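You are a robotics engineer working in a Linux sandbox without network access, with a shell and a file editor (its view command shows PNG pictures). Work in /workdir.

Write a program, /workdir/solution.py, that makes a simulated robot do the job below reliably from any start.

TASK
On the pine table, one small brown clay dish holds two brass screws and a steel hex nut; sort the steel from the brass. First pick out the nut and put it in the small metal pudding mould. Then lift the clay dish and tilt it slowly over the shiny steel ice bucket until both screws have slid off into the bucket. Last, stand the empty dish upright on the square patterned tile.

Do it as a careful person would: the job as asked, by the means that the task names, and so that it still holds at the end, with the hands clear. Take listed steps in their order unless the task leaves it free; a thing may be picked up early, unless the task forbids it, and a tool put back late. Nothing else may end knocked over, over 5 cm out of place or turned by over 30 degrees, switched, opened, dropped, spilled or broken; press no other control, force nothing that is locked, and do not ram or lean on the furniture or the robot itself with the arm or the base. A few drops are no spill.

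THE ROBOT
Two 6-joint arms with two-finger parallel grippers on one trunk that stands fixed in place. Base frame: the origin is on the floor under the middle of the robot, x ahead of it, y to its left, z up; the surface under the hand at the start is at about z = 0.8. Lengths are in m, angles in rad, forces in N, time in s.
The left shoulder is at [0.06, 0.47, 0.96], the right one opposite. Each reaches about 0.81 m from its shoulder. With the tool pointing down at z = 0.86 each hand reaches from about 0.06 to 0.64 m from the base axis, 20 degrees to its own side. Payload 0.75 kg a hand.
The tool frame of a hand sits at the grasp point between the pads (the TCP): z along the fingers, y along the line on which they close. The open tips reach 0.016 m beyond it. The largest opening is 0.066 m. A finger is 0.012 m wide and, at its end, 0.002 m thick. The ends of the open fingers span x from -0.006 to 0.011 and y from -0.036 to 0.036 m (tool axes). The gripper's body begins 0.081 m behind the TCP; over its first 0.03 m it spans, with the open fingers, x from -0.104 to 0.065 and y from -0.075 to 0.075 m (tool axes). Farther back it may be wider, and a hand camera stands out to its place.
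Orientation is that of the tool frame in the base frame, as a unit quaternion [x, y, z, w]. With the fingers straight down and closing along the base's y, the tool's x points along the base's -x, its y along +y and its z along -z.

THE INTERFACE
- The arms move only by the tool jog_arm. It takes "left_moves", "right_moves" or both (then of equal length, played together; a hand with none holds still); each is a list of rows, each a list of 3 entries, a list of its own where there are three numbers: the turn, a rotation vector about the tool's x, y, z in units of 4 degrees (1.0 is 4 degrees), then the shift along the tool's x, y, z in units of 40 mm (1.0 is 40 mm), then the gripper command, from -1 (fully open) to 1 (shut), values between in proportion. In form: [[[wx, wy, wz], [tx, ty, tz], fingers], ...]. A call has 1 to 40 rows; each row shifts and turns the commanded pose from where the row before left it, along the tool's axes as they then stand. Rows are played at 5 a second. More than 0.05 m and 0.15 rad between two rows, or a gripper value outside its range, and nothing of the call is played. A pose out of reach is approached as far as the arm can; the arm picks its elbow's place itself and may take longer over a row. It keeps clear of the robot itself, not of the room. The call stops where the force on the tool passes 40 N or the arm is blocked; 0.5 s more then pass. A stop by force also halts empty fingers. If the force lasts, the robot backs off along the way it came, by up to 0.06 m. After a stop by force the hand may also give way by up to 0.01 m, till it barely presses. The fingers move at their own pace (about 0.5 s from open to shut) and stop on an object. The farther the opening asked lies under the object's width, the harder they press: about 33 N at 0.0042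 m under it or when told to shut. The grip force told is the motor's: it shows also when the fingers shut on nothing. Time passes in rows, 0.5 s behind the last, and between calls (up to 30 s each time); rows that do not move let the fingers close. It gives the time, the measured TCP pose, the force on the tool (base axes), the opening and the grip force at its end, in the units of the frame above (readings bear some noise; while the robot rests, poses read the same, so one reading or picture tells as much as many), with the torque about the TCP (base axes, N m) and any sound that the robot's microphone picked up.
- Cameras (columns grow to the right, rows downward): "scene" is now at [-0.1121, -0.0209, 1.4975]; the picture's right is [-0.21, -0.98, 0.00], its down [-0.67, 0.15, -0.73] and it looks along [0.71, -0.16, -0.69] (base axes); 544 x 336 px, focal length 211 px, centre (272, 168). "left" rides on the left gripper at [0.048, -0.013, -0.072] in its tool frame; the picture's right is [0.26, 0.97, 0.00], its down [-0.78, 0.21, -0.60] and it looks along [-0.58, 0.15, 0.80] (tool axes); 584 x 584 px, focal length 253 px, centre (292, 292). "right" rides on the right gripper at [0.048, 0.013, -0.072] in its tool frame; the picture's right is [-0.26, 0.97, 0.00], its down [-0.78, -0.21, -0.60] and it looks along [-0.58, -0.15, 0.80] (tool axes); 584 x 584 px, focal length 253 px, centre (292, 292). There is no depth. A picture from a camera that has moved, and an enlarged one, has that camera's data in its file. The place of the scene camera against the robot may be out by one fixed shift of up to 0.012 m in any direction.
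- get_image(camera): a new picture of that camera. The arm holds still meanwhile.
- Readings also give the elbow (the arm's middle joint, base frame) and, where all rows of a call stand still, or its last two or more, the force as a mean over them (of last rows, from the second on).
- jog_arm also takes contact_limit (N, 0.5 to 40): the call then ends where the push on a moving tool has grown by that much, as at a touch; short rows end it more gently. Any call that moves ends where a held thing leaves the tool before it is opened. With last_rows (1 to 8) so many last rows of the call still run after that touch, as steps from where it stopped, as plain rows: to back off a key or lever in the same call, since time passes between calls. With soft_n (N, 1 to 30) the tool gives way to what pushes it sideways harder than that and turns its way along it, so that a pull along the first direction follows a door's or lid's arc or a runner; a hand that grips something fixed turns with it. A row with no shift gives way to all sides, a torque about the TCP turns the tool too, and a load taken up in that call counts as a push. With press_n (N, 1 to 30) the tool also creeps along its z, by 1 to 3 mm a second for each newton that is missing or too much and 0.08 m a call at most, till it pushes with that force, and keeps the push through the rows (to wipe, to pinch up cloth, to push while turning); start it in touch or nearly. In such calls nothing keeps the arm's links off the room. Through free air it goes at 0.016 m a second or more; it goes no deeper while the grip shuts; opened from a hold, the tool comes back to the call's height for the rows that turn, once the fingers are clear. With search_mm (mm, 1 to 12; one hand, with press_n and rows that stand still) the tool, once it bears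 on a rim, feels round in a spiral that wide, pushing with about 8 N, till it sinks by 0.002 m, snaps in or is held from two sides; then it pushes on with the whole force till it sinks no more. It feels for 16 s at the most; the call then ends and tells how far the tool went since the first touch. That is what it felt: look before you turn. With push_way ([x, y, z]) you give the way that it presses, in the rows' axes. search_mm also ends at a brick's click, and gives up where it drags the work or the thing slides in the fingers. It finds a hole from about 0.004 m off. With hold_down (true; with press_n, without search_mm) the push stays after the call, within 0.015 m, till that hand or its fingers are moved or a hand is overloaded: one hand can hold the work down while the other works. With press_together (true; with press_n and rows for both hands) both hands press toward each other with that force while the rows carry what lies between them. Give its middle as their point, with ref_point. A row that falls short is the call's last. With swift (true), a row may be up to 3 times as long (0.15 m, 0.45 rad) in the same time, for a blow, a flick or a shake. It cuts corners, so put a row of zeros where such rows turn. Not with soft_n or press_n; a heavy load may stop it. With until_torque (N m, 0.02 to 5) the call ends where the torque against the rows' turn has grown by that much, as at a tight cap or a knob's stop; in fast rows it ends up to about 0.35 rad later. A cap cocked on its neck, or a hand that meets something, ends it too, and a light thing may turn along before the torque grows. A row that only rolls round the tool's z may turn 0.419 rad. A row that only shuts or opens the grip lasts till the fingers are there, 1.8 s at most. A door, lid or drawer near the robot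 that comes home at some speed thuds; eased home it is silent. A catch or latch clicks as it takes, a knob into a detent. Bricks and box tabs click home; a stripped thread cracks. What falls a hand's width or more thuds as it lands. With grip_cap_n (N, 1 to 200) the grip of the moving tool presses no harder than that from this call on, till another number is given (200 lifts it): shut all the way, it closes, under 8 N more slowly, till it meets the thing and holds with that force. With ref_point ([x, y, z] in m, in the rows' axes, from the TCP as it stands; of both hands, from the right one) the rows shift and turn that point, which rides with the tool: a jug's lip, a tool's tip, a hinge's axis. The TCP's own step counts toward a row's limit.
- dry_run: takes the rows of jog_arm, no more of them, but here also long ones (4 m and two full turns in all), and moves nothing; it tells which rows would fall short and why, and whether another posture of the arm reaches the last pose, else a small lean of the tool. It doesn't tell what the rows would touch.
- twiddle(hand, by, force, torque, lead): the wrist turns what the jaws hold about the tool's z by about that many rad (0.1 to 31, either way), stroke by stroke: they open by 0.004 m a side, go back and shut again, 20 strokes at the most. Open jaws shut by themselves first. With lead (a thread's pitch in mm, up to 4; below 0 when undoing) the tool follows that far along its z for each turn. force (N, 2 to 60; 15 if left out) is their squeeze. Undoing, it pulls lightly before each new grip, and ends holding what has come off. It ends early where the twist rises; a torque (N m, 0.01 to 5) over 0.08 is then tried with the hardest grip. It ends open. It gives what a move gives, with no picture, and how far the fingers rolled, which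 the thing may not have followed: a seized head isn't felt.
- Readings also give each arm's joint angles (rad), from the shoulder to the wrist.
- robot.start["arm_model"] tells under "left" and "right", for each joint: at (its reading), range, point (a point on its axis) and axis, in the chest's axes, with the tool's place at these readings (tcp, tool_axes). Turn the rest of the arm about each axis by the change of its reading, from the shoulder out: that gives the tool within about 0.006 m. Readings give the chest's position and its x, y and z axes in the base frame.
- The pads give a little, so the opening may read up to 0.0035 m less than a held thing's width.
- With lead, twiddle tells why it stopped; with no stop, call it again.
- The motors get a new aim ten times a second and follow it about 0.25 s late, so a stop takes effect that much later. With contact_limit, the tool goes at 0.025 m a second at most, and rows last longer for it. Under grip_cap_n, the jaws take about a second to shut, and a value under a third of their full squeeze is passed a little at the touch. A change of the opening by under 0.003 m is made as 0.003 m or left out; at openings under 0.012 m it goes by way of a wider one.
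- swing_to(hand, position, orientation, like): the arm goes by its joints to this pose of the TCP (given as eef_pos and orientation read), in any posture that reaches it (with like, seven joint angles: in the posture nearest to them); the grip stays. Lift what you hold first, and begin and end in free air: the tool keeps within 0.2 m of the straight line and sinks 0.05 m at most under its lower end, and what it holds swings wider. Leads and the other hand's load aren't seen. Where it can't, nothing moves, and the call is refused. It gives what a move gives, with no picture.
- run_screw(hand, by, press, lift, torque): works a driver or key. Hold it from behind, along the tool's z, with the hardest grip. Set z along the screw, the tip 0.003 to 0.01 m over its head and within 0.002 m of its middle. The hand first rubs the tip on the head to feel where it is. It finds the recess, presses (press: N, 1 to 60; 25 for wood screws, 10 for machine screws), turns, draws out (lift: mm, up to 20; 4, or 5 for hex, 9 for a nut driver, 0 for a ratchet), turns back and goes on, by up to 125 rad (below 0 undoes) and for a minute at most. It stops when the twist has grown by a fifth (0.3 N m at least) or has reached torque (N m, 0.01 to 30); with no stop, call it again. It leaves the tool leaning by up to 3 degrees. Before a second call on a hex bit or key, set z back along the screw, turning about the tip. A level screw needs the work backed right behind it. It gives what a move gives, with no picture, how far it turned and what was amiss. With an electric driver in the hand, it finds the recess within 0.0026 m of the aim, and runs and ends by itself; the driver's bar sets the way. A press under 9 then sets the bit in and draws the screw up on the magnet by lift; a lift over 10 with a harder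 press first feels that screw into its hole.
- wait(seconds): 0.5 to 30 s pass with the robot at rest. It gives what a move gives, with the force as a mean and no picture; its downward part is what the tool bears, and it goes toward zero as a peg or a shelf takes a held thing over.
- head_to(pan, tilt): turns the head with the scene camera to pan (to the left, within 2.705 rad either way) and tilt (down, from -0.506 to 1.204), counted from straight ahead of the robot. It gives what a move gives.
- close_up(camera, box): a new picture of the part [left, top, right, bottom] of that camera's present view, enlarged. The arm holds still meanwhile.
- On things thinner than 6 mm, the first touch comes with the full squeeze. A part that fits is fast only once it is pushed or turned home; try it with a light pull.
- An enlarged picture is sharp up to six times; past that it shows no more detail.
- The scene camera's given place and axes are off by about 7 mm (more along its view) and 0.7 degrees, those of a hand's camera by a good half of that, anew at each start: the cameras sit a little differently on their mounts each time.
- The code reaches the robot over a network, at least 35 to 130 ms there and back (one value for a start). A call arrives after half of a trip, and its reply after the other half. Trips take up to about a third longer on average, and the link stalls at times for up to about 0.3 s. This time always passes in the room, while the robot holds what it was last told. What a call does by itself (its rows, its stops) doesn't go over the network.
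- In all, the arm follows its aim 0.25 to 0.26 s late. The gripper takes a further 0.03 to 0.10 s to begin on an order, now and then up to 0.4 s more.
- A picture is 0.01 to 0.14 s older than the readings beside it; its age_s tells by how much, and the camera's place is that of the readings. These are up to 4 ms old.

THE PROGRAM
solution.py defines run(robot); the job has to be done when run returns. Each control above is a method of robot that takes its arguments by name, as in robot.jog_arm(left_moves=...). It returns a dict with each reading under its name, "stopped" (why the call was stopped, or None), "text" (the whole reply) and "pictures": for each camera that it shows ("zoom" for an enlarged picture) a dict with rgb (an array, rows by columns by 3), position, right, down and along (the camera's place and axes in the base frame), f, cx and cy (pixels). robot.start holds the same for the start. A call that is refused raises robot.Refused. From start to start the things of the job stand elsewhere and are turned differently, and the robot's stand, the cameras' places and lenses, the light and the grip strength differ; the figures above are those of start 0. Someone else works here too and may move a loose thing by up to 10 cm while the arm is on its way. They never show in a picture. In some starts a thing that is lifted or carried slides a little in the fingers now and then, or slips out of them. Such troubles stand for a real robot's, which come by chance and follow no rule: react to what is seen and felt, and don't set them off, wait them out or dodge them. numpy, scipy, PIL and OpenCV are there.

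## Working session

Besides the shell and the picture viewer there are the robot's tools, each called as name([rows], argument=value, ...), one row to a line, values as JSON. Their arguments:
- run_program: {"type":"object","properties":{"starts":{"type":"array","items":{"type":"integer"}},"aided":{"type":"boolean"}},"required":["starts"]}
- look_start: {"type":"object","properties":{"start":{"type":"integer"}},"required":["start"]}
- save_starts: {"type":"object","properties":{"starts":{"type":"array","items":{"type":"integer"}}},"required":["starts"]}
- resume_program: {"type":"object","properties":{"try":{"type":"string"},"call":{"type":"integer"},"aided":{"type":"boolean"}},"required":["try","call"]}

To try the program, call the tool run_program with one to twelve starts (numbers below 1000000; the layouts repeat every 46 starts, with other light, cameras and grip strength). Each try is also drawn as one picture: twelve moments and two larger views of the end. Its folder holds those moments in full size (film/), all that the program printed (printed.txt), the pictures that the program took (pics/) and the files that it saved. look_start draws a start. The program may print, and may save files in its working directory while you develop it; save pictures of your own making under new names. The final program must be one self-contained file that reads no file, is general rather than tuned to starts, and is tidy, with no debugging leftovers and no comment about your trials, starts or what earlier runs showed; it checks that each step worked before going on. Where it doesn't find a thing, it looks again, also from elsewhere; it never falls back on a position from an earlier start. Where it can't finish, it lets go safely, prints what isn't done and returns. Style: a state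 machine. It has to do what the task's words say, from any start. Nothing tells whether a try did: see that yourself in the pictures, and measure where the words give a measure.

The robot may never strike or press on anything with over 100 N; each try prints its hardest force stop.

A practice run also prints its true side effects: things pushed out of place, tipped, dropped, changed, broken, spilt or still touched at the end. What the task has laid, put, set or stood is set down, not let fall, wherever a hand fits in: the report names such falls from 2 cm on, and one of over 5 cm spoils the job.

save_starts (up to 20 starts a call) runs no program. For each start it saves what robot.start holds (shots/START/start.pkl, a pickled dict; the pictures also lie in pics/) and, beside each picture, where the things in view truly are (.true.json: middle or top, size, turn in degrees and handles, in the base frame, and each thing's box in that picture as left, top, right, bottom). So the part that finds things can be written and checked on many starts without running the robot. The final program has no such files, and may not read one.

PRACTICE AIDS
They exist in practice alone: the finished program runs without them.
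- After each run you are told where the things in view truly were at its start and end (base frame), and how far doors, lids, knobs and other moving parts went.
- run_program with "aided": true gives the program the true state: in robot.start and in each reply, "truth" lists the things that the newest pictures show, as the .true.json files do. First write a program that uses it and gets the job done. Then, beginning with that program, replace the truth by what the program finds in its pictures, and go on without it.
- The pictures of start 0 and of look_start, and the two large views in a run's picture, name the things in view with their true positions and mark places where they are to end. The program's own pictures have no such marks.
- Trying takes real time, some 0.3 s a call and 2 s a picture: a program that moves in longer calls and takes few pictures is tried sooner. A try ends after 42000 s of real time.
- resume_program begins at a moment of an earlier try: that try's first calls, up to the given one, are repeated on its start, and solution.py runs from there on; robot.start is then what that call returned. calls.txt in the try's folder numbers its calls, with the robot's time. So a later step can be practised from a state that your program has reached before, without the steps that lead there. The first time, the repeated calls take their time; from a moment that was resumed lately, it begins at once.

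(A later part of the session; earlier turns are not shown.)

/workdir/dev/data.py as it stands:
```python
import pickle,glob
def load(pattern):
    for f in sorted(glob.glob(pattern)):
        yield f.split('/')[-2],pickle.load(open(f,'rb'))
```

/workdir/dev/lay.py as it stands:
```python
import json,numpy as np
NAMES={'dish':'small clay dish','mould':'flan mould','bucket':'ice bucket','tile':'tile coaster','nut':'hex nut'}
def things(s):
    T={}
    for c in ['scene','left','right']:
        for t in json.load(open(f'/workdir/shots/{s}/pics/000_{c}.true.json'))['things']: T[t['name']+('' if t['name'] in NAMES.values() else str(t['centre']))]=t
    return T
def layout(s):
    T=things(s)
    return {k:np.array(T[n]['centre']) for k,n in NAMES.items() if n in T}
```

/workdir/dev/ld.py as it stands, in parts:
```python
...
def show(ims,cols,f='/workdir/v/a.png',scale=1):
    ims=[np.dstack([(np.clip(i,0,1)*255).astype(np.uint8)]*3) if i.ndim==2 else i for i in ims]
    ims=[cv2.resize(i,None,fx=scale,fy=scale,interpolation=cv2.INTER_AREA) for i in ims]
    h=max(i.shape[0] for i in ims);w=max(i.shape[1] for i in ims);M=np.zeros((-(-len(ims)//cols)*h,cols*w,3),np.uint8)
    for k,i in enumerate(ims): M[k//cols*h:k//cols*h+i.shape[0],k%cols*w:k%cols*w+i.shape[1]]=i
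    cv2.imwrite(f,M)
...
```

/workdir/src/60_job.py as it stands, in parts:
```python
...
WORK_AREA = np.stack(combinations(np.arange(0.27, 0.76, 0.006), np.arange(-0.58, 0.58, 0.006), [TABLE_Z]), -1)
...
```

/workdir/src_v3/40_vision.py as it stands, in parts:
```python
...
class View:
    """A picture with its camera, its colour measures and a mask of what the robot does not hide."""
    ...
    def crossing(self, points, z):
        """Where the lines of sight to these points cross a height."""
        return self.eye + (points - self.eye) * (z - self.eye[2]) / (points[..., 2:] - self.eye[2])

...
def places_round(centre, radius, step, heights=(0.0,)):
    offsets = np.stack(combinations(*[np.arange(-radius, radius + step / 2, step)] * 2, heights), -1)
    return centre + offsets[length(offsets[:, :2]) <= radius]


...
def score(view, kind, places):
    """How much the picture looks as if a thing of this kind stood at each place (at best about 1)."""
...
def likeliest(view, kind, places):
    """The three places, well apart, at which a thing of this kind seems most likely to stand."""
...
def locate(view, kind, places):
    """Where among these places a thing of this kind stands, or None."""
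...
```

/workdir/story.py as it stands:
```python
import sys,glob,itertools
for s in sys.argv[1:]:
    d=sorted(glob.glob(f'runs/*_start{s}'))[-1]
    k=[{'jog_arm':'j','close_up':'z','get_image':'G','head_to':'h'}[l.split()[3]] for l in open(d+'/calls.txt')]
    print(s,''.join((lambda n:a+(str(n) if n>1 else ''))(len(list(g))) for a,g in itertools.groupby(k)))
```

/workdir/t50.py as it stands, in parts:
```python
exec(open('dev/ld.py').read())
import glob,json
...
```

View /workdir/v/m.png

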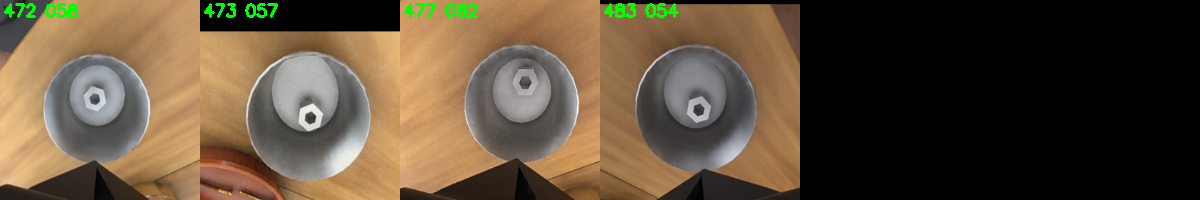

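View /workdir/v/a.png

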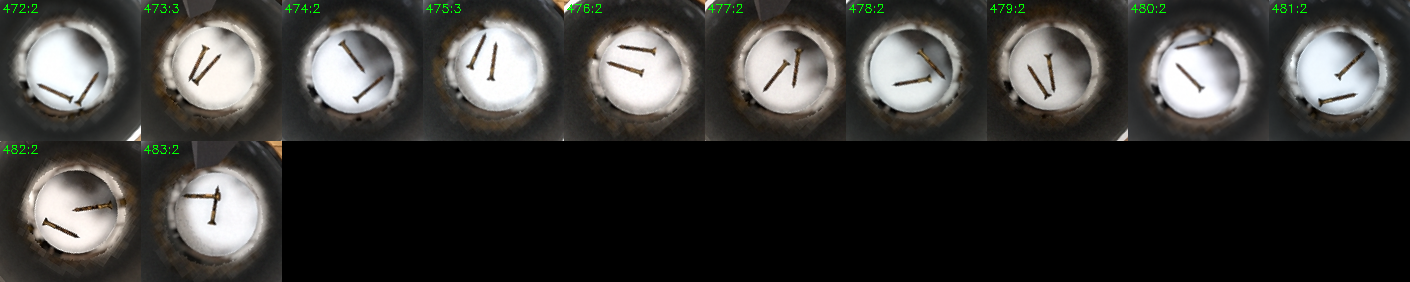

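View /workdir/runs/042_start473/film.png

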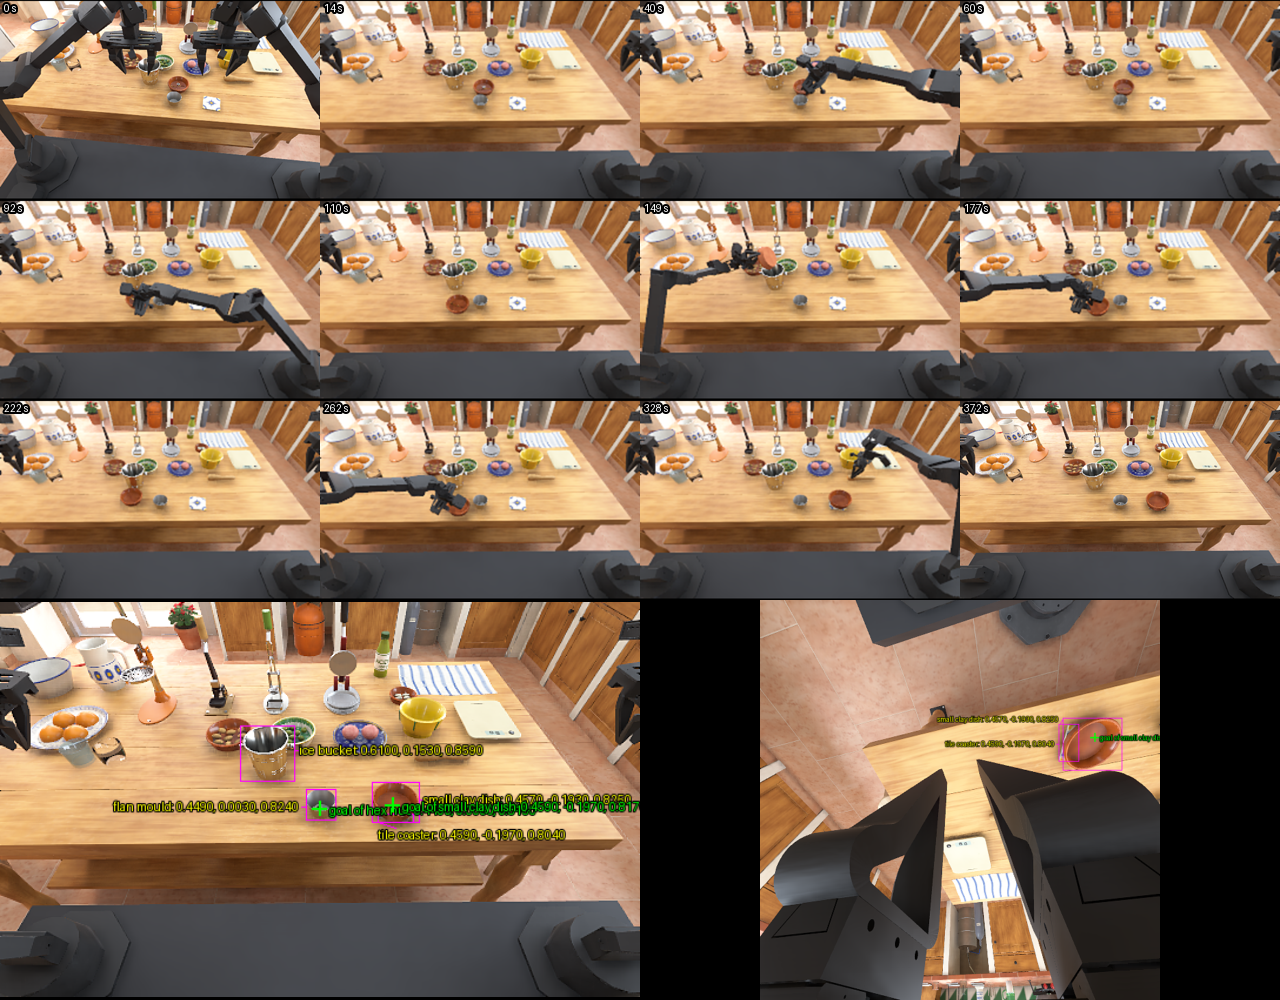

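run_program(starts=[484,485,486,487,488,489,490,491,492,493,494])

```text
start 484: the program ran to its end; ended at 196 s after 166 calls; force stops 0; side effects: none; picture: runs/043_start484/film.png
truly, at the start (base frame, m): hex nut middle [0.458, -0.04, 0.81], turned 93.0 degrees; flan mould middle [0.339, 0.096, 0.824], turned -118.0 degrees; small clay dish middle [0.447, -0.04, 0.817], turned 90.0 degrees; ice bucket middle [0.487, 0.13, 0.859], turned 90.0 degrees; brass screw middle [0.446, -0.06, 0.81], turned 96.0 degrees; tile coaster middle [0.382, -0.199, 0.804], turned -64.0 degrees
truly, at the end (base frame, m): hex nut middle [0.347, 0.105, 0.808], turned 123.0 degrees; flan mould middle [0.34, 0.095, 0.824], turned -117.0 degrees; small clay dish middle [0.38, -0.2, 0.825], turned 6.0 degrees; ice bucket middle [0.487, 0.13, 0.859], turned 90.0 degrees; brass screw middle [0.485, 0.105, 0.807], turned -1.0 degrees; brass screw middle [0.492, 0.117, 0.813], turned -101.0 degrees; tile coaster middle [0.382, -0.199, 0.804], turned -65.0 degrees

start 485: the program ran to its end; ended at 182 s after 166 calls; force stops 0; side effects: none; picture: runs/043_start485/film.png
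truly, at the start (base frame, m): flan mould middle [0.425, 0.156, 0.824], turned 151.0 degrees; small clay dish middle [0.52, 0.018, 0.817], turned 90.0 degrees; ice bucket middle [0.56, 0.188, 0.859], turned 90.0 degrees; tile coaster middle [0.422, -0.157, 0.804], turned -150.0 degrees
truly, at the end (base frame, m): hex nut middle [0.426, 0.153, 0.808], turned 100.0 degrees; flan mould middle [0.425, 0.156, 0.824], turned 151.0 degrees; small clay dish middle [0.422, -0.151, 0.825], turned 3.0 degrees; ice bucket middle [0.56, 0.188, 0.859], turned 90.0 degrees; brass screw middle [0.549, 0.176, 0.811], turned -161.0 degrees; brass screw middle [0.569, 0.186, 0.807], turned 104.0 degrees; tile coaster middle [0.422, -0.157, 0.804], turned -150.0 degrees
truly, parts that move: almond cracker lever turns from 0 (shut) to 80 (open) degrees: -0 at the start, -0 to -0 on the way, -0 at the end; olive pitter lever turns from 0 (shut) to 80 (open) degrees: -0 at the start, -0 to -0 on the way, -0 at the end

start 486: the program ran to its end; ended at 210 s after 189 calls; force stops 0; side effects: none; picture: runs/043_start486/film.png
truly, at the start (base frame, m): hex nut middle [0.581, 0.15, 0.81], turned 93.0 degrees; flan mould middle [0.39, 0.261, 0.824], turned 55.0 degrees; small clay dish middle [0.57, 0.15, 0.817], turned 90.0 degrees; ice bucket middle [0.611, 0.305, 0.859], turned 84.0 degrees; brass screw middle [0.562, 0.173, 0.81], turned 89.0 degrees; tile coaster middle [0.578, -0.027, 0.804], turned 52.0 degrees
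truly, at the end (base frame, m): hex nut middle [0.395, 0.26, 0.808], turned -19.0 degrees; flan mould middle [0.39, 0.261, 0.824], turned 55.0 degrees; small clay dish middle [0.576, -0.027, 0.825], turned 114.0 degrees; ice bucket middle [0.611, 0.305, 0.859], turned 84.0 degrees; brass screw middle [0.602, 0.305, 0.808], turned -100.0 degrees; brass screw middle [0.624, 0.326, 0.807], turned 153.0 degrees; tile coaster middle [0.578, -0.027, 0.804], turned 52.0 degrees
Setback: the dish is not where it was

start 487: the program ran to its end; ended at 293 s after 271 calls; force stops 0; side effects: none; picture: runs/043_start487/film.png
truly, at the start (base frame, m): hex nut middle [0.581, -0.126, 0.81], turned 93.0 degrees; flan mould middle [0.488, 0.119, 0.824], turned -56.0 degrees; small clay dish middle [0.57, -0.126, 0.817], turned 90.0 degrees; ice bucket middle [0.61, 0.044, 0.859], turned 90.0 degrees; brass screw middle [0.562, -0.103, 0.81], turned 89.0 degrees; brass screw middle [0.569, -0.146, 0.81], turned 96.0 degrees; tile coaster middle [0.435, -0.285, 0.804], turned 69.0 degrees
truly, at the end (base frame, m): hex nut middle [0.492, 0.119, 0.808], turned 127.0 degrees; flan mould middle [0.488, 0.119, 0.824], turned -56.0 degrees; small clay dish middle [0.444, -0.288, 0.825], turned -11.0 degrees; ice bucket middle [0.61, 0.044, 0.859], turned 90.0 degrees; brass screw middle [0.624, 0.04, 0.808], turned 178.0 degrees; brass screw middle [0.616, 0.021, 0.807], turned -180.0 degrees; tile coaster middle [0.435, -0.286, 0.804], turned 68.0 degrees
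truly, parts that move: olive pitter lever turns from 0 (shut) to 80 (open) degrees: -0 at the start, -0 to -0 on the way, -0 at the end
Setback: the dish is not where it was

start 488: the program ran to its end; ended at 193 s after 178 calls; force stops 0; side effects: none; picture: runs/043_start488/film.png
truly, at the start (base frame, m): hex nut middle [0.531, 0.02, 0.81], turned 93.0 degrees; flan mould middle [0.34, 0.215, 0.824], turned 170.0 degrees; small clay dish middle [0.52, 0.02, 0.817], turned 90.0 degrees; ice bucket middle [0.56, 0.19, 0.859], turned 90.0 degrees; brass screw middle [0.519, 0.0, 0.81], turned 96.0 degrees; tile coaster middle [0.535, -0.141, 0.804], turned -125.0 degrees
truly, at the end (base frame, m): hex nut middle [0.336, 0.217, 0.808], turned 73.0 degrees; flan mould middle [0.34, 0.215, 0.824], turned 170.0 degrees; small clay dish middle [0.535, -0.143, 0.825], turned 38.0 degrees; ice bucket middle [0.56, 0.19, 0.859], turned 90.0 degrees; brass screw middle [0.556, 0.215, 0.808], turned 170.0 degrees; brass screw middle [0.565, 0.169, 0.807], turned 67.0 degrees; tile coaster middle [0.535, -0.141, 0.804], turned -125.0 degrees
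truly, parts that move: olive pitter lever turns from 0 (shut) to 80 (open) degrees: -0 at the start, -0 to -0 on the way, -0 at the end; almond cracker lever turns from 0 (shut) to 80 (open) degrees: -0 at the start, -0 to -0 on the way, -0 at the end
Setback: the tile is not where it was

start 489: the program ran to its end; ended at 193 s after 164 calls; force stops 0; side effects: none; picture: runs/043_start489/film.png
truly, at the start (base frame, m): hex nut middle [0.531, -0.074, 0.81], turned 93.0 degrees; flan mould middle [0.363, 0.077, 0.824], turned -170.0 degrees; small clay dish middle [0.52, -0.074, 0.817], turned 90.0 degrees; ice bucket middle [0.56, 0.207, 0.859], turned 97.0 degrees; brass screw middle [0.512, -0.051, 0.81], turned 89.0 degrees; brass screw middle [0.519, -0.094, 0.81], turned 96.0 degrees; tile coaster middle [0.394, -0.234, 0.804], turned -114.0 degrees
truly, at the end (base frame, m): hex nut middle [0.368, 0.089, 0.808], turned 118.0 degrees; flan mould middle [0.363, 0.077, 0.824], turned -171.0 degrees; small clay dish middle [0.389, -0.231, 0.825], turned 12.0 degrees; ice bucket middle [0.56, 0.207, 0.859], turned 97.0 degrees; brass screw middle [0.557, 0.19, 0.808], turned -119.0 degrees; brass screw middle [0.565, 0.225, 0.807], turned -20.0 degrees; tile coaster middle [0.394, -0.234, 0.804], turned -114.0 degrees

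start 490: the program ran to its end; ended at 182 s after 168 calls; force stops 0; side effects: none; picture: runs/043_start490/film.png
truly, at the start (base frame, m): hex nut middle [0.581, -0.06, 0.81], turned 93.0 degrees; flan mould middle [0.39, 0.063, 0.824], turned 178.0 degrees; small clay dish middle [0.57, -0.06, 0.817], turned 90.0 degrees; ice bucket middle [0.61, 0.11, 0.859], turned 90.0 degrees; brass screw middle [0.562, -0.037, 0.81], turned 89.0 degrees; brass screw middle [0.569, -0.08, 0.81], turned 96.0 degrees; tile coaster middle [0.55, -0.215, 0.804], turned 56.0 degrees
truly, at the end (base frame, m): flan mould middle [0.39, 0.063, 0.824], turned 178.0 degrees; small clay dish middle [0.546, -0.213, 0.825], turned 79.0 degrees; ice bucket middle [0.61, 0.11, 0.859], turned 90.0 degrees; brass screw middle [0.602, 0.095, 0.807], turned 146.0 degrees; brass screw middle [0.624, 0.113, 0.808], turned -9.0 degrees; tile coaster middle [0.55, -0.215, 0.804], turned 56.0 degrees
truly, parts that move: olive pitter lever turns from 0 (shut) to 80 (open) degrees: -0 at the start, -0 to -0 on the way, -0 at the end

start 491: the program ran to its end; ended at 172 s after 180 calls; force stops 0; side effects: none; picture: runs/043_start491/film.png
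truly, at the start (base frame, m): flan mould middle [0.394, 0.25, 0.824], turned -81.0 degrees; small clay dish middle [0.52, 0.056, 0.817], turned 90.0 degrees; ice bucket middle [0.56, 0.226, 0.859], turned 90.0 degrees; tile coaster middle [0.445, -0.144, 0.804], turned -120.0 degrees
truly, at the end (base frame, m): hex nut middle [0.531, 0.056, 0.81], turned 93.0 degrees; flan mould middle [0.394, 0.25, 0.824], turned -81.0 degrees; small clay dish middle [0.52, 0.056, 0.817], turned 90.0 degrees; ice bucket middle [0.56, 0.226, 0.859], turned 90.0 degrees; brass screw middle [0.512, 0.079, 0.81], turned 89.0 degrees; brass screw middle [0.519, 0.036, 0.81], turned 96.0 degrees; tile coaster middle [0.445, -0.144, 0.804], turned -120.0 degrees
Setback: the bucket is not where it was
Setback: the bucket is not where it was
Setback: the bucket is not where it was
Setback: the bucket is not where it was
Setback: the bucket is not where it was
Not done: the nut is not in the mould; the screws are not both in the bucket; the dish is not on the tile

start 492: the program ran to its end; ended at 217 s after 201 calls; force stops 0; side effects: none; picture: runs/043_start492/film.png
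truly, at the start (base frame, m): hex nut middle [0.581, 0.003, 0.81], turned 93.0 degrees; flan mould middle [0.46, 0.214, 0.824], turned -88.0 degrees; small clay dish middle [0.57, 0.003, 0.817], turned 90.0 degrees; ice bucket middle [0.616, 0.212, 0.859], turned 90.0 degrees; brass screw middle [0.562, 0.026, 0.81], turned 89.0 degrees; brass screw middle [0.569, -0.017, 0.81], turned 96.0 degrees; tile coaster middle [0.572, -0.277, 0.804], turned -86.0 degrees
truly, at the end (base frame, m): hex nut middle [0.456, 0.216, 0.808], turned 78.0 degrees; flan mould middle [0.46, 0.214, 0.824], turned -88.0 degrees; small clay dish middle [0.576, -0.281, 0.825], turned -9.0 degrees; ice bucket middle [0.616, 0.212, 0.859], turned 90.0 degrees; brass screw middle [0.621, 0.18, 0.815], turned -178.0 degrees; brass screw middle [0.605, 0.193, 0.808], turned 156.0 degrees; tile coaster middle [0.572, -0.277, 0.804], turned -86.0 degrees
truly, parts that move: almond cracker lever turns from 0 (shut) to 80 (open) degrees: -0 at the start, -0 to -0 on the way, -0 at the end
Setback: the dish slipped from the fingers

start 493: the program ran to its end; ended at 188 s after 161 calls; force stops 0; side effects: none; picture: runs/043_start493/film.png
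truly, at the start (base frame, m): flan mould middle [0.359, 0.339, 0.824], turned 82.0 degrees; small clay dish middle [0.451, 0.06, 0.817], turned 90.0 degrees; ice bucket middle [0.491, 0.23, 0.859], turned 90.0 degrees; tile coaster middle [0.473, -0.106, 0.804], turned -138.0 degrees
truly, at the end (base frame, m): hex nut middle [0.364, 0.333, 0.808], turned -19.0 degrees; flan mould middle [0.359, 0.339, 0.824], turned 82.0 degrees; small clay dish middle [0.469, -0.104, 0.825], turned 4.0 degrees; ice bucket middle [0.491, 0.23, 0.859], turned 90.0 degrees; brass screw middle [0.499, 0.215, 0.807], turned 134.0 degrees; brass screw middle [0.481, 0.243, 0.808], turned -109.0 degrees; tile coaster middle [0.473, -0.106, 0.804], turned -138.0 degrees

start 494: the program ran to its end; ended at 141 s after 126 calls; force stops 0; side effects: none; picture: runs/043_start494/film.png
truly, at the start (base frame, m): hex nut middle [0.581, 0.168, 0.81], turned 93.0 degrees; flan mould middle [0.396, 0.398, 0.824], turned 163.0 degrees; small clay dish middle [0.57, 0.168, 0.817], turned 90.0 degrees; ice bucket middle [0.61, 0.338, 0.859], turned 90.0 degrees; brass screw middle [0.562, 0.191, 0.81], turned 89.0 degrees; brass screw middle [0.569, 0.148, 0.81], turned 96.0 degrees; tile coaster middle [0.477, -0.041, 0.804], turned -119.0 degrees
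truly, at the end (base frame, m): hex nut middle [0.401, 0.399, 0.808], turned 95.0 degrees; flan mould middle [0.396, 0.398, 0.824], turned 163.0 degrees; small clay dish middle [0.475, -0.045, 0.825], turned 58.0 degrees; ice bucket middle [0.61, 0.338, 0.859], turned 90.0 degrees; brass screw middle [0.598, 0.351, 0.808], turned -163.0 degrees; brass screw middle [0.6, 0.321, 0.809], turned 59.0 degrees; tile coaster middle [0.477, -0.041, 0.804], turned -119.0 degrees
truly, parts that move: almond cracker lever turns from 0 (shut) to 80 (open) degrees: -0 at the start, -0 to -0 on the way, -0 at the end
```

run_program(starts=[495,496,497,498,499,500,501,502,503,504,505])

```text
start 495: the program ran to its end; ended at 221 s after 202 calls; force stops 0; side effects: none; picture: runs/044_start495/film.png
truly, at the start (base frame, m): flan mould middle [0.384, 0.172, 0.824], turned -117.0 degrees; small clay dish middle [0.52, 0.038, 0.817], turned 90.0 degrees; ice bucket middle [0.56, 0.208, 0.859], turned 90.0 degrees; brass screw middle [0.512, 0.061, 0.81], turned 89.0 degrees; tile coaster middle [0.509, -0.172, 0.804], turned -169.0 degrees
truly, at the end (base frame, m): hex nut middle [0.383, 0.172, 0.808], turned 90.0 degrees; flan mould middle [0.384, 0.172, 0.824], turned -117.0 degrees; small clay dish middle [0.505, -0.172, 0.825], turned 21.0 degrees; ice bucket middle [0.56, 0.208, 0.859], turned 90.0 degrees; brass screw middle [0.559, 0.193, 0.808], turned 101.0 degrees; brass screw middle [0.542, 0.227, 0.807], turned -132.0 degrees; tile coaster middle [0.509, -0.172, 0.804], turned -169.0 degrees
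truly, parts that move: almond cracker lever turns from 0 (shut) to 80 (open) degrees: -0 at the start, -0 to -0 on the way, -0 at the end
Setback: the dish slipped from the fingers

start 496: the program ran to its end; ended at 368 s after 331 calls; force stops 0; side effects: none; picture: runs/044_start496/film.png
truly, at the start (base frame, m): hex nut middle [0.581, -0.027, 0.81], turned 93.0 degrees; flan mould middle [0.438, 0.239, 0.824], turned 23.0 degrees; small clay dish middle [0.57, -0.027, 0.817], turned 90.0 degrees; ice bucket middle [0.61, 0.143, 0.859], turned 90.0 degrees; brass screw middle [0.562, -0.004, 0.81], turned 89.0 degrees; brass screw middle [0.569, -0.047, 0.81], turned 96.0 degrees; tile coaster middle [0.531, -0.252, 0.804], turned 142.0 degrees
truly, at the end (base frame, m): hex nut middle [0.439, 0.231, 0.808], turned 95.0 degrees; flan mould middle [0.438, 0.239, 0.824], turned 23.0 degrees; small clay dish middle [0.525, -0.246, 0.825], turned 163.0 degrees; ice bucket middle [0.61, 0.143, 0.859], turned 90.0 degrees; brass screw middle [0.623, 0.13, 0.808], turned 162.0 degrees; brass screw middle [0.608, 0.18, 0.825], turned -33.0 degrees; tile coaster middle [0.531, -0.252, 0.804], turned 142.0 degrees
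truly, parts that move: almond cracker lever turns from 0 (shut) to 80 (open) degrees: -0 at the start, -0 to -0 on the way, -0 at the end; kitchen scale tare button slides from 0 (shut) to 2 (open) mm: -0 at the start, -0 to -0 on the way, -0 at the end
Setback: the fingers do not get down beside the dish's wall

start 497: the program ran to its end; ended at 141 s after 128 calls; force stops 0; side effects: none; picture: runs/044_start497/film.png
truly, at the start (base frame, m): flan mould middle [0.424, 0.335, 0.824], turned 79.0 degrees; small clay dish middle [0.614, 0.06, 0.817], turned 90.0 degrees; ice bucket middle [0.65, 0.268, 0.859], turned 102.0 degrees; tile coaster middle [0.509, -0.083, 0.804], turned 87.0 degrees
truly, at the end (base frame, m): hex nut middle [0.417, 0.329, 0.808], turned 149.0 degrees; flan mould middle [0.424, 0.335, 0.824], turned 79.0 degrees; small clay dish middle [0.511, -0.084, 0.825], turned 60.0 degrees; ice bucket middle [0.65, 0.268, 0.859], turned 102.0 degrees; brass screw middle [0.65, 0.282, 0.808], turned -99.0 degrees; brass screw middle [0.638, 0.272, 0.808], turned 76.0 degrees; tile coaster middle [0.509, -0.083, 0.804], turned 87.0 degrees
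truly, parts that move: olive pitter lever turns from 0 (shut) to 80 (open) degrees: -0 at the start, -0 to -0 on the way, -0 at the end; almond cracker lever turns from 0 (shut) to 80 (open) degrees: -0 at the start, -0 to -0 on the way, -0 at the end

start 498: the program ran to its end; ended at 159 s after 142 calls; force stops 0; side effects: none; picture: runs/044_start498/film.png
truly, at the start (base frame, m): flan mould middle [0.349, 0.195, 0.824], turned 91.0 degrees; small clay dish middle [0.52, 0.099, 0.817], turned 90.0 degrees; ice bucket middle [0.56, 0.269, 0.859], turned 90.0 degrees; brass screw middle [0.512, 0.122, 0.81], turned 89.0 degrees; tile coaster middle [0.503, -0.056, 0.804], turned 105.0 degrees
truly, at the end (base frame, m): hex nut middle [0.354, 0.193, 0.808], turned 67.0 degrees; flan mould middle [0.349, 0.195, 0.824], turned 91.0 degrees; small clay dish middle [0.501, -0.058, 0.825], turned 9.0 degrees; ice bucket middle [0.498, 0.213, 0.859], turned 90.0 degrees; brass screw middle [0.496, 0.194, 0.807], turned -141.0 degrees; brass screw middle [0.489, 0.218, 0.807], turned 20.0 degrees; tile coaster middle [0.503, -0.056, 0.804], turned 105.0 degrees
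Setback: the bucket is not where it was

start 499: the program ran to its end; ended at 176 s after 157 calls; force stops 0; side effects: none; picture: runs/044_start499/film.png
truly, at the start (base frame, m): hex nut middle [0.491, 0.01, 0.81], turned 93.0 degrees; flan mould middle [0.344, 0.033, 0.824], turned 17.0 degrees; small clay dish middle [0.48, 0.01, 0.817], turned 90.0 degrees; ice bucket middle [0.52, 0.18, 0.859], turned 90.0 degrees; brass screw middle [0.472, 0.033, 0.81], turned 89.0 degrees; brass screw middle [0.479, -0.01, 0.81], turned 96.0 degrees; tile coaster middle [0.501, -0.21, 0.804], turned -13.0 degrees
truly, at the end (base frame, m): hex nut middle [0.346, 0.034, 0.808], turned 120.0 degrees; flan mould middle [0.345, 0.032, 0.824], turned 18.0 degrees; small clay dish middle [0.503, -0.207, 0.825], turned 7.0 degrees; ice bucket middle [0.52, 0.18, 0.859], turned 90.0 degrees; brass screw middle [0.525, 0.184, 0.807], turned 91.0 degrees; brass screw middle [0.544, 0.189, 0.808], turned -64.0 degrees; tile coaster middle [0.501, -0.21, 0.804], turned -13.0 degrees

start 500: the program ran to its end; ended at 212 s after 187 calls; force stops 0; side effects: none; picture: runs/044_start500/film.png
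truly, at the start (base frame, m): hex nut middle [0.581, 0.069, 0.81], turned 93.0 degrees; flan mould middle [0.458, 0.297, 0.824], turned 3.0 degrees; small clay dish middle [0.57, 0.069, 0.817], turned 90.0 degrees; ice bucket middle [0.61, 0.239, 0.859], turned 90.0 degrees; brass screw middle [0.562, 0.092, 0.81], turned 89.0 degrees; brass screw middle [0.569, 0.049, 0.81], turned 96.0 degrees; tile coaster middle [0.561, -0.115, 0.804], turned -118.0 degrees
truly, at the end (base frame, m): hex nut middle [0.453, 0.289, 0.808], turned 126.0 degrees; flan mould middle [0.458, 0.292, 0.824], turned -1.0 degrees; small clay dish middle [0.555, -0.116, 0.825], turned 12.0 degrees; ice bucket middle [0.61, 0.239, 0.859], turned 90.0 degrees; brass screw middle [0.604, 0.238, 0.807], turned -79.0 degrees; brass screw middle [0.628, 0.251, 0.808], turned 161.0 degrees; tile coaster middle [0.561, -0.115, 0.804], turned -118.0 degrees
Setback: the right camera does not find the dish standing

start 501: the program ran to its end; ended at 220 s after 197 calls; force stops 0; side effects: none; picture: runs/044_start501/film.png
truly, at the start (base frame, m): hex nut middle [0.589, 0.01, 0.81], turned 93.0 degrees; flan mould middle [0.453, 0.31, 0.824], turned 176.0 degrees; small clay dish middle [0.578, 0.01, 0.817], turned 90.0 degrees; ice bucket middle [0.618, 0.18, 0.859], turned 90.0 degrees; brass screw middle [0.57, 0.033, 0.81], turned 89.0 degrees; brass screw middle [0.577, -0.01, 0.81], turned 96.0 degrees; tile coaster middle [0.544, -0.246, 0.804], turned -121.0 degrees
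truly, at the end (base frame, m): hex nut middle [0.441, 0.306, 0.808], turned 145.0 degrees; flan mould middle [0.453, 0.31, 0.824], turned 176.0 degrees; small clay dish middle [0.544, -0.241, 0.825], turned -22.0 degrees; ice bucket middle [0.618, 0.18, 0.859], turned 90.0 degrees; brass screw middle [0.606, 0.161, 0.807], turned -17.0 degrees; brass screw middle [0.614, 0.149, 0.808], turned -7.0 degrees; tile coaster middle [0.544, -0.246, 0.804], turned -121.0 degrees
Setback: the dish is not where it was

start 502: the program ran to its end; ended at 187 s after 168 calls; force stops 0; side effects: none; picture: runs/044_start502/film.png
truly, at the start (base frame, m): hex nut middle [0.581, 0.121, 0.81], turned 93.0 degrees; flan mould middle [0.41, 0.261, 0.824], turned 154.0 degrees; small clay dish middle [0.57, 0.121, 0.817], turned 90.0 degrees; ice bucket middle [0.61, 0.291, 0.859], turned 90.0 degrees; brass screw middle [0.562, 0.144, 0.81], turned 89.0 degrees; brass screw middle [0.569, 0.101, 0.81], turned 96.0 degrees; tile coaster middle [0.491, -0.09, 0.804], turned 176.0 degrees
truly, at the end (base frame, m): hex nut middle [0.409, 0.263, 0.808], turned 100.0 degrees; flan mould middle [0.41, 0.261, 0.824], turned 154.0 degrees; small clay dish middle [0.489, -0.1, 0.825], turned 14.0 degrees; ice bucket middle [0.61, 0.291, 0.859], turned 90.0 degrees; brass screw middle [0.612, 0.262, 0.812], turned 10.0 degrees; brass screw middle [0.611, 0.278, 0.808], turned -141.0 degrees; tile coaster middle [0.491, -0.09, 0.804], turned 176.0 degrees

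start 503: the program ran to its end; ended at 186 s after 170 calls; force stops 0; side effects: none; picture: runs/044_start503/film.png
truly, at the start (base frame, m): hex nut middle [0.531, -0.007, 0.81], turned 93.0 degrees; flan mould middle [0.39, 0.119, 0.824], turned 69.0 degrees; small clay dish middle [0.52, -0.008, 0.817], turned 90.0 degrees; ice bucket middle [0.555, 0.154, 0.859], turned 100.0 degrees; brass screw middle [0.512, 0.015, 0.81], turned 89.0 degrees; brass screw middle [0.519, -0.028, 0.81], turned 96.0 degrees; tile coaster middle [0.439, -0.15, 0.804], turned 16.0 degrees
truly, at the end (base frame, m): flan mould middle [0.39, 0.118, 0.824], turned 68.0 degrees; small clay dish middle [0.448, -0.152, 0.825], turned 8.0 degrees; ice bucket middle [0.555, 0.154, 0.859], turned 100.0 degrees; brass screw middle [0.536, 0.14, 0.808], turned 118.0 degrees; brass screw middle [0.559, 0.166, 0.808], turned 138.0 degrees; tile coaster middle [0.439, -0.15, 0.804], turned 16.0 degrees
truly, parts that move: almond cracker lever turns from 0 (shut) to 80 (open) degrees: -0 at the start, -0 to -0 on the way, -0 at the end; olive pitter lever turns from 0 (shut) to 80 (open) degrees: -0 at the start, -0 to -0 on the way, -0 at the end

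start 504: the program ran to its end; ended at 309 s after 278 calls; force stops 0; side effects: none; picture: runs/044_start504/film.png
truly, at the start (base frame, m): hex nut middle [0.581, 0.089, 0.81], turned 93.0 degrees; flan mould middle [0.397, 0.147, 0.824], turned -47.0 degrees; small clay dish middle [0.57, 0.089, 0.817], turned 90.0 degrees; ice bucket middle [0.61, 0.259, 0.859], turned 90.0 degrees; brass screw middle [0.562, 0.112, 0.81], turned 89.0 degrees; brass screw middle [0.569, 0.069, 0.81], turned 96.0 degrees; tile coaster middle [0.492, -0.107, 0.804], turned 121.0 degrees
truly, at the end (base frame, m): flan mould middle [0.397, 0.147, 0.824], turned -47.0 degrees; small clay dish middle [0.502, -0.106, 0.825], turned -35.0 degrees; ice bucket middle [0.61, 0.259, 0.859], turned 90.0 degrees; brass screw middle [0.614, 0.264, 0.812], turned 167.0 degrees; brass screw middle [0.596, 0.274, 0.807], turned -101.0 degrees; tile coaster middle [0.492, -0.107, 0.804], turned 121.0 degrees
Setback: the dish slipped from the fingers
Setback: the dish slipped from the fingers

start 505: the program ran to its end; ended at 184 s after 168 calls; force stops 0; side effects: none; picture: runs/044_start505/film.png
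truly, at the start (base frame, m): hex nut middle [0.531, -0.027, 0.81], turned 93.0 degrees; flan mould middle [0.347, 0.233, 0.824], turned -22.0 degrees; small clay dish middle [0.52, -0.027, 0.817], turned 90.0 degrees; ice bucket middle [0.56, 0.143, 0.859], turned 90.0 degrees; brass screw middle [0.512, -0.004, 0.81], turned 89.0 degrees; brass screw middle [0.519, -0.047, 0.81], turned 96.0 degrees; tile coaster middle [0.516, -0.183, 0.804], turned 1.0 degrees
truly, at the end (base frame, m): hex nut middle [0.34, 0.232, 0.808], turned 116.0 degrees; flan mould middle [0.347, 0.233, 0.824], turned -22.0 degrees; small clay dish middle [0.524, -0.185, 0.825], turned 30.0 degrees; ice bucket middle [0.56, 0.143, 0.859], turned 90.0 degrees; brass screw middle [0.548, 0.131, 0.808], turned 130.0 degrees; brass screw middle [0.566, 0.157, 0.807], turned -59.0 degrees; tile coaster middle [0.516, -0.183, 0.804], turned 1.0 degrees
truly, parts that move: olive pitter lever turns from 0 (shut) to 80 (open) degrees: -0 at the start, -0 to -0 on the way, -0 at the end; almond cracker lever turns from 0 (shut) to 80 (open) degrees: -0 at the start, -0 to -0 on the way, -0 at the end
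```

```bash
cd /workdir && python story.py 491 496 504 && ls runs/043_start491/pics | grep png | tr '\n' ' ' | cut -c1-900; cat runs/043_start491/pics/$(ls runs/043_start491/pics | grep zoom.json | head -1)
```

```text
491 jGjGhGz9jGjGj2GjGjz11j2z4j2z9jGjGj2GjGjz7j2z4j2z9jGjGj2GjGjz7j2z4j2z9jGjGj2GjGjz7j2z4j2z9jGjGj2GjGjz7j2z4j2
496 jGjGhGz11j2z4Gj2GjGj5z4j7z11j2z4Gj2GjGj11z4GjGj5Gjz6j2z4GjGj2Gj3GjGzjzj3G2jz4j9z11j2Gjz11j2z4GjGj2Gj3Gjz4j9z13j2z4GjGjGj3Gj2z4j11z13j2z4GjGj5Gj7z13j2z4Gj2GjGj3Gjz4j9z13
504 jGjGhGz11j2z4Gj2Gj8z4Gj2Gj5Gjz6j2z4GjGj2Gj3Gj5z11j2z4GjGj3Gj3Gjz4j12z11j2z4GjGj3Gj3Gj5z11j2z4GjGj2Gj3GjGzjzj3G2jz4j9z11j2Gjz11j2z4Gj2Gj3Gj3Gjz4j10z13
000_left.png 000_right.png 000_scene.png 002_left.png 004_right.png 007_scene.png 008_zoom.png 009_zoom.png 010_zoom.png 011_zoom.png 012_zoom.png 013_zoom.png 014_zoom.png 015_zoom.png 016_zoom.png 018_left.png 021_left.png 025_right.png 027_right.png 030_zoom.png 031_zoom.png 032_zoom.png 033_zoom.png 034_zoom.png 035_zoom.png 036_zoom.png 037_zoom.png 038_zoom.png 039_zoom.png 040_zoom.png 044_zoom.png 045_zoom.png 046_zoom.png 047_zoom.png 051_zoom.png 052_zoom.png 053_zoom.png 054_zoom.png 055_zoom.png 056_zoom.png 058_zoom.png 059_zoom.png 060_zoom.png 062_left.png 065_left.png 069_right.png 071_right.png 074_zoom.png 075_zoom.png 076_zoom.png 077_zoom.png 078_zoom.png 079_zoom.png 080_zoom.png 084_zoom.png 085_zoom.png 086_zoom.png 087_zoom.png 091_zoom.png 092_zoom.png 093_zoom.png 094_zoom.png 095_zoom.png 096_zoom.png 097_zoom.png 098_zoom.png 099_zoom.png 101_left.png 104_left
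{"position": [-0.1155, -0.0001, 1.4887], "right": [-0.0014, -1.0, 0.0], "down": [-0.7516, 0.0011, -0.6597], "along": [0.6597, -0.0009, -0.7516], "f": 327.1, "cx": 272.7, "cy": 176.8, "age_s": 0.057}
```

View /workdir/runs/043_start491/film.png

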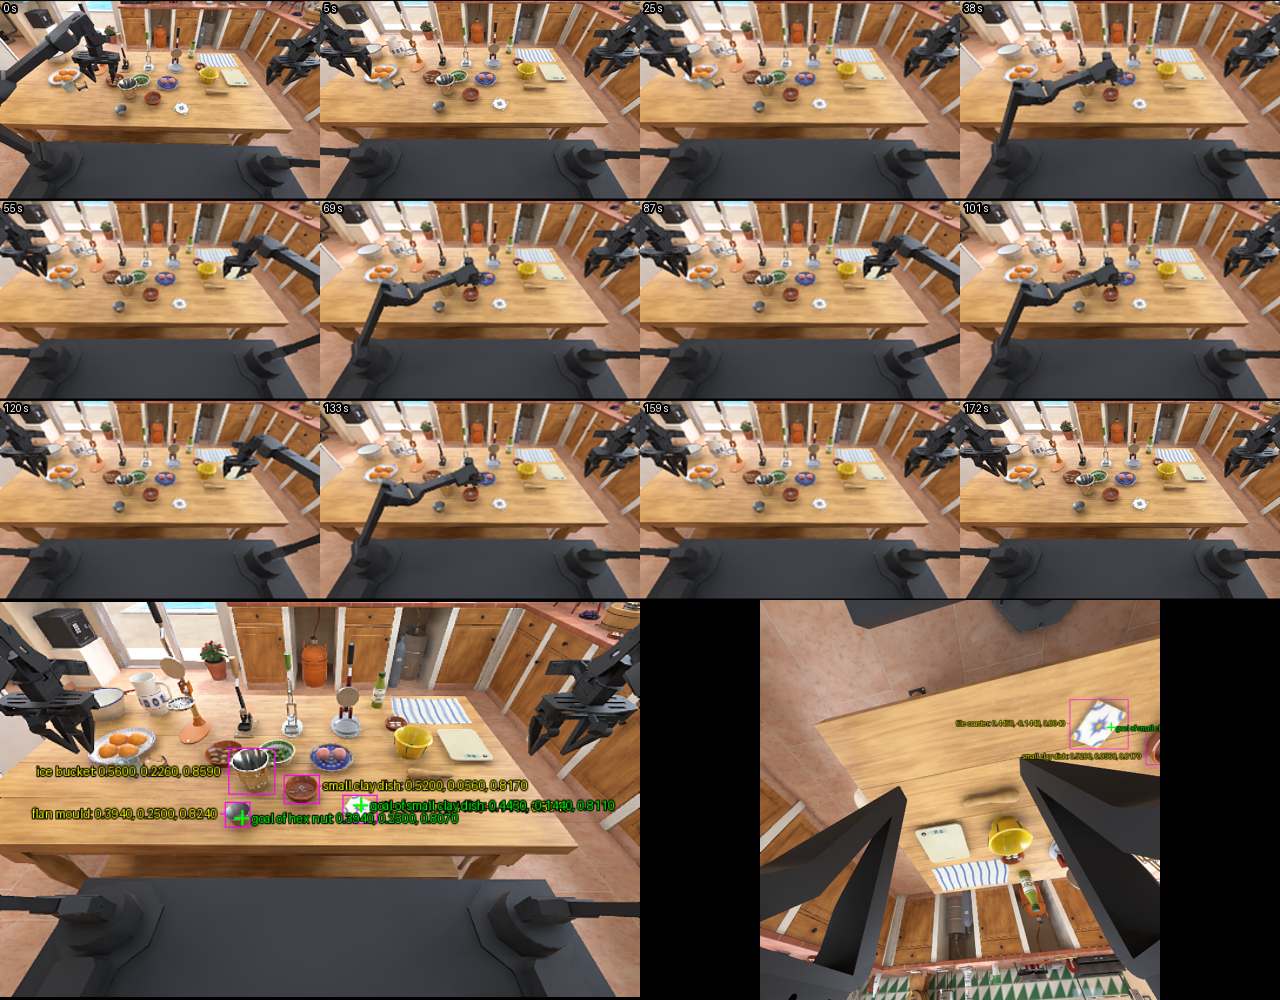

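```bash
cd /workdir && cat > t51.py <<'EOF'
exec(open('dev/ld.py').read())
import json,glob
d='runs/043_start491/pics/'
def V(n):
    f=glob.glob(d+'%03d_*.json'%n)[0];c=json.load(open(f));im=cv2.imread(f[:-4]+'png');return View(dict(c,rgb=im[...,::-1])),im
T={'dish':[.52,.056,.8],'mould':[.394,.25,.8],'bucket':[.56,.226,.8],'tile':[.445,-.144,.8]}
v,im=V(8)
for k in T:
    s=score(v,k,WORK_AREA);print(k,[(p[:2].round(3).tolist(),round(float(score(v,k,p[None])[0]),2)) for p in likeliest(v,k,WORK_AREA)])
ims=[]
for n in list(range(8,17))+[30,31,32,33,34,35,44,45,46,47]:
    v,im=V(n);c=v.crossing((v.eye+v.axes.T@np.r_[(np.array(im.shape[1::-1])/2-v.middle)/v.focal,1])[None],0.82)[0]
    r=[]
    for k in T:
        pl=places_round(np.array(T[k]),0.04,0.004);s=score(v,k,pl)
        if s.max()>0.1: r.append((k,round(float(s.max()),2),(1000*(pl[s.argmax()]-T[k]))[:2].round().tolist(),locate(v,k,pl) is not None))
    print(n,im.shape,c[:2],r)
    cv2.putText(im,str(n),(5,25),0,0.9,(0,255,0),2);ims.append(im)
show(ims,5,scale=0.5)
EOF
python t51.py
```

```text
Traceback (most recent call last):
  File "/workdir/t51.py", line 9, in <module>
    s=score(v,k,WORK_AREA);print(k,[(p[:2].round(3).tolist(),round(float(score(v,k,p[None])[0]),2)) for p in likeliest(v,k,WORK_AREA)])
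                ^^^^^^^^^
NameError: name 'WORK_AREA' is not defined
```

View /workdir/v/a.png

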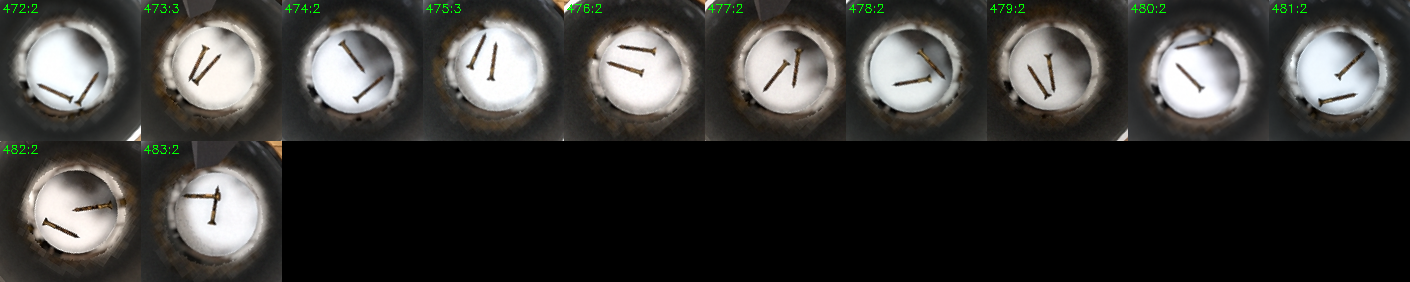

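```bash
cd /workdir && sed -i "1a exec(open('src/60_job.py').read())" t51.py && python t51.py
```

```text
dish [([0.522, 0.062], 0.88), ([0.756, 0.38], 0.41), ([0.696, -0.046], 0.34)]
mould [([0.48, 0.062], 0.42), ([0.666, 0.068], 0.35), ([0.708, -0.088], 0.31)]
bucket [([0.57, 0.26], 0.21), ([0.534, 0.194], 0.19), ([0.42, 0.104], 0.14)]
tile [([0.438, -0.136], 0.13), ([0.738, 0.302], 0.05), ([0.744, 0.026], 0.02)]
8 (336, 544, 3) [ 0.502 -0.   ] [('dish', 0.9, [4.0, 8.0], True), ('mould', 0.24, [-4.0, -20.0], False), ('bucket', 0.22, [8.0, 32.0], False), ('tile', 0.13, [-4.0, 8.0], False)]
9 (336, 544, 3) [0.515 0.063] [('dish', 0.91, [4.0, 4.0], True), ('mould', 0.26, [-16.0, -28.0], False), ('bucket', 0.41, [-36.0, -0.0], False), ('tile', 0.32, [4.0, 16.0], False)]
10 (336, 544, 3) [0.482 0.065] [('dish', 0.92, [4.0, 4.0], True), ('mould', 0.28, [4.0, -20.0], False), ('bucket', 0.47, [-32.0, -4.0], False), ('tile', 0.23, [4.0, 16.0], False)]
11 (336, 544, 3) [0.673 0.072] [('dish', 0.93, [8.0, 4.0], True), ('bucket', 0.49, [0.0, 4.0], False)]
12 (336, 544, 3) [ 0.717 -0.089] [('dish', 1.0, [4.0, 4.0], True)]
13 (336, 544, 3) [0.609 0.283] [('dish', 0.94, [8.0, 12.0], True), ('mould', 0.2, [16.0, -16.0], False), ('bucket', 0.34, [0.0, 4.0], False)]
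14 (336, 544, 3) [0.568 0.213] [('dish', 0.9, [0.0, 8.0], True), ('mould', 0.23, [12.0, -12.0], False), ('bucket', 0.34, [0.0, 12.0], False)]
15 (336, 544, 3) [0.447 0.117] [('dish', 0.91, [4.0, 4.0], True), ('mould', 0.24, [-20.0, -32.0], False), ('bucket', 0.4, [-12.0, 16.0], False)]
16 (336, 544, 3) [ 0.42 -0.13] [('dish', 0.8, [-4.0, 4.0], True), ('tile', 0.36, [-4.0, 8.0], True)]
30 (336, 544, 3) [0.396 0.247] [('dish', 0.77, [0.0, 28.0], True), ('mould', 0.26, [-20.0, -32.0], False)]
31 (336, 544, 3) [0.396 0.247] [('dish', 0.77, [0.0, 28.0], True), ('mould', 0.25, [-20.0, -32.0], False)]
32 (336, 544, 3) [0.396 0.247] [('dish', 0.77, [0.0, 28.0], True), ('mould', 0.25, [-20.0, -32.0], False)]
33 (336, 544, 3) [0.6   0.242] [('dish', 0.91, [4.0, 4.0], True), ('mould', 0.23, [12.0, -4.0], False), ('bucket', 0.36, [0.0, 12.0], False)]
34 (336, 544, 3) [0.6   0.242] [('dish', 0.9, [4.0, 4.0], True), ('mould', 0.22, [12.0, -4.0], False), ('bucket', 0.34, [0.0, 4.0], False)]
35 (336, 544, 3) [ 0.476 -0.488] []
44 (336, 544, 3) [0.498 0.066] [('dish', 0.88, [4.0, 4.0], True), ('mould', 0.28, [-20.0, -32.0], False), ('bucket', 0.23, [-32.0, -20.0], False), ('tile', 0.32, [-0.0, 16.0], False)]
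45 (336, 544, 3) [ 0.407 -0.131] [('dish', 0.86, [4.0, 4.0], True), ('tile', 0.3, [-4.0, 8.0], False)]
46 (336, 544, 3) [0.382 0.246] [('dish', 0.86, [4.0, 4.0], True), ('mould', 0.28, [-20.0, -32.0], False)]
47 (336, 544, 3) [0.577 0.243] [('dish', 0.87, [4.0, 4.0], True), ('mould', 0.26, [-20.0, -32.0], False), ('bucket', 0.21, [-32.0, -20.0], False)]
```

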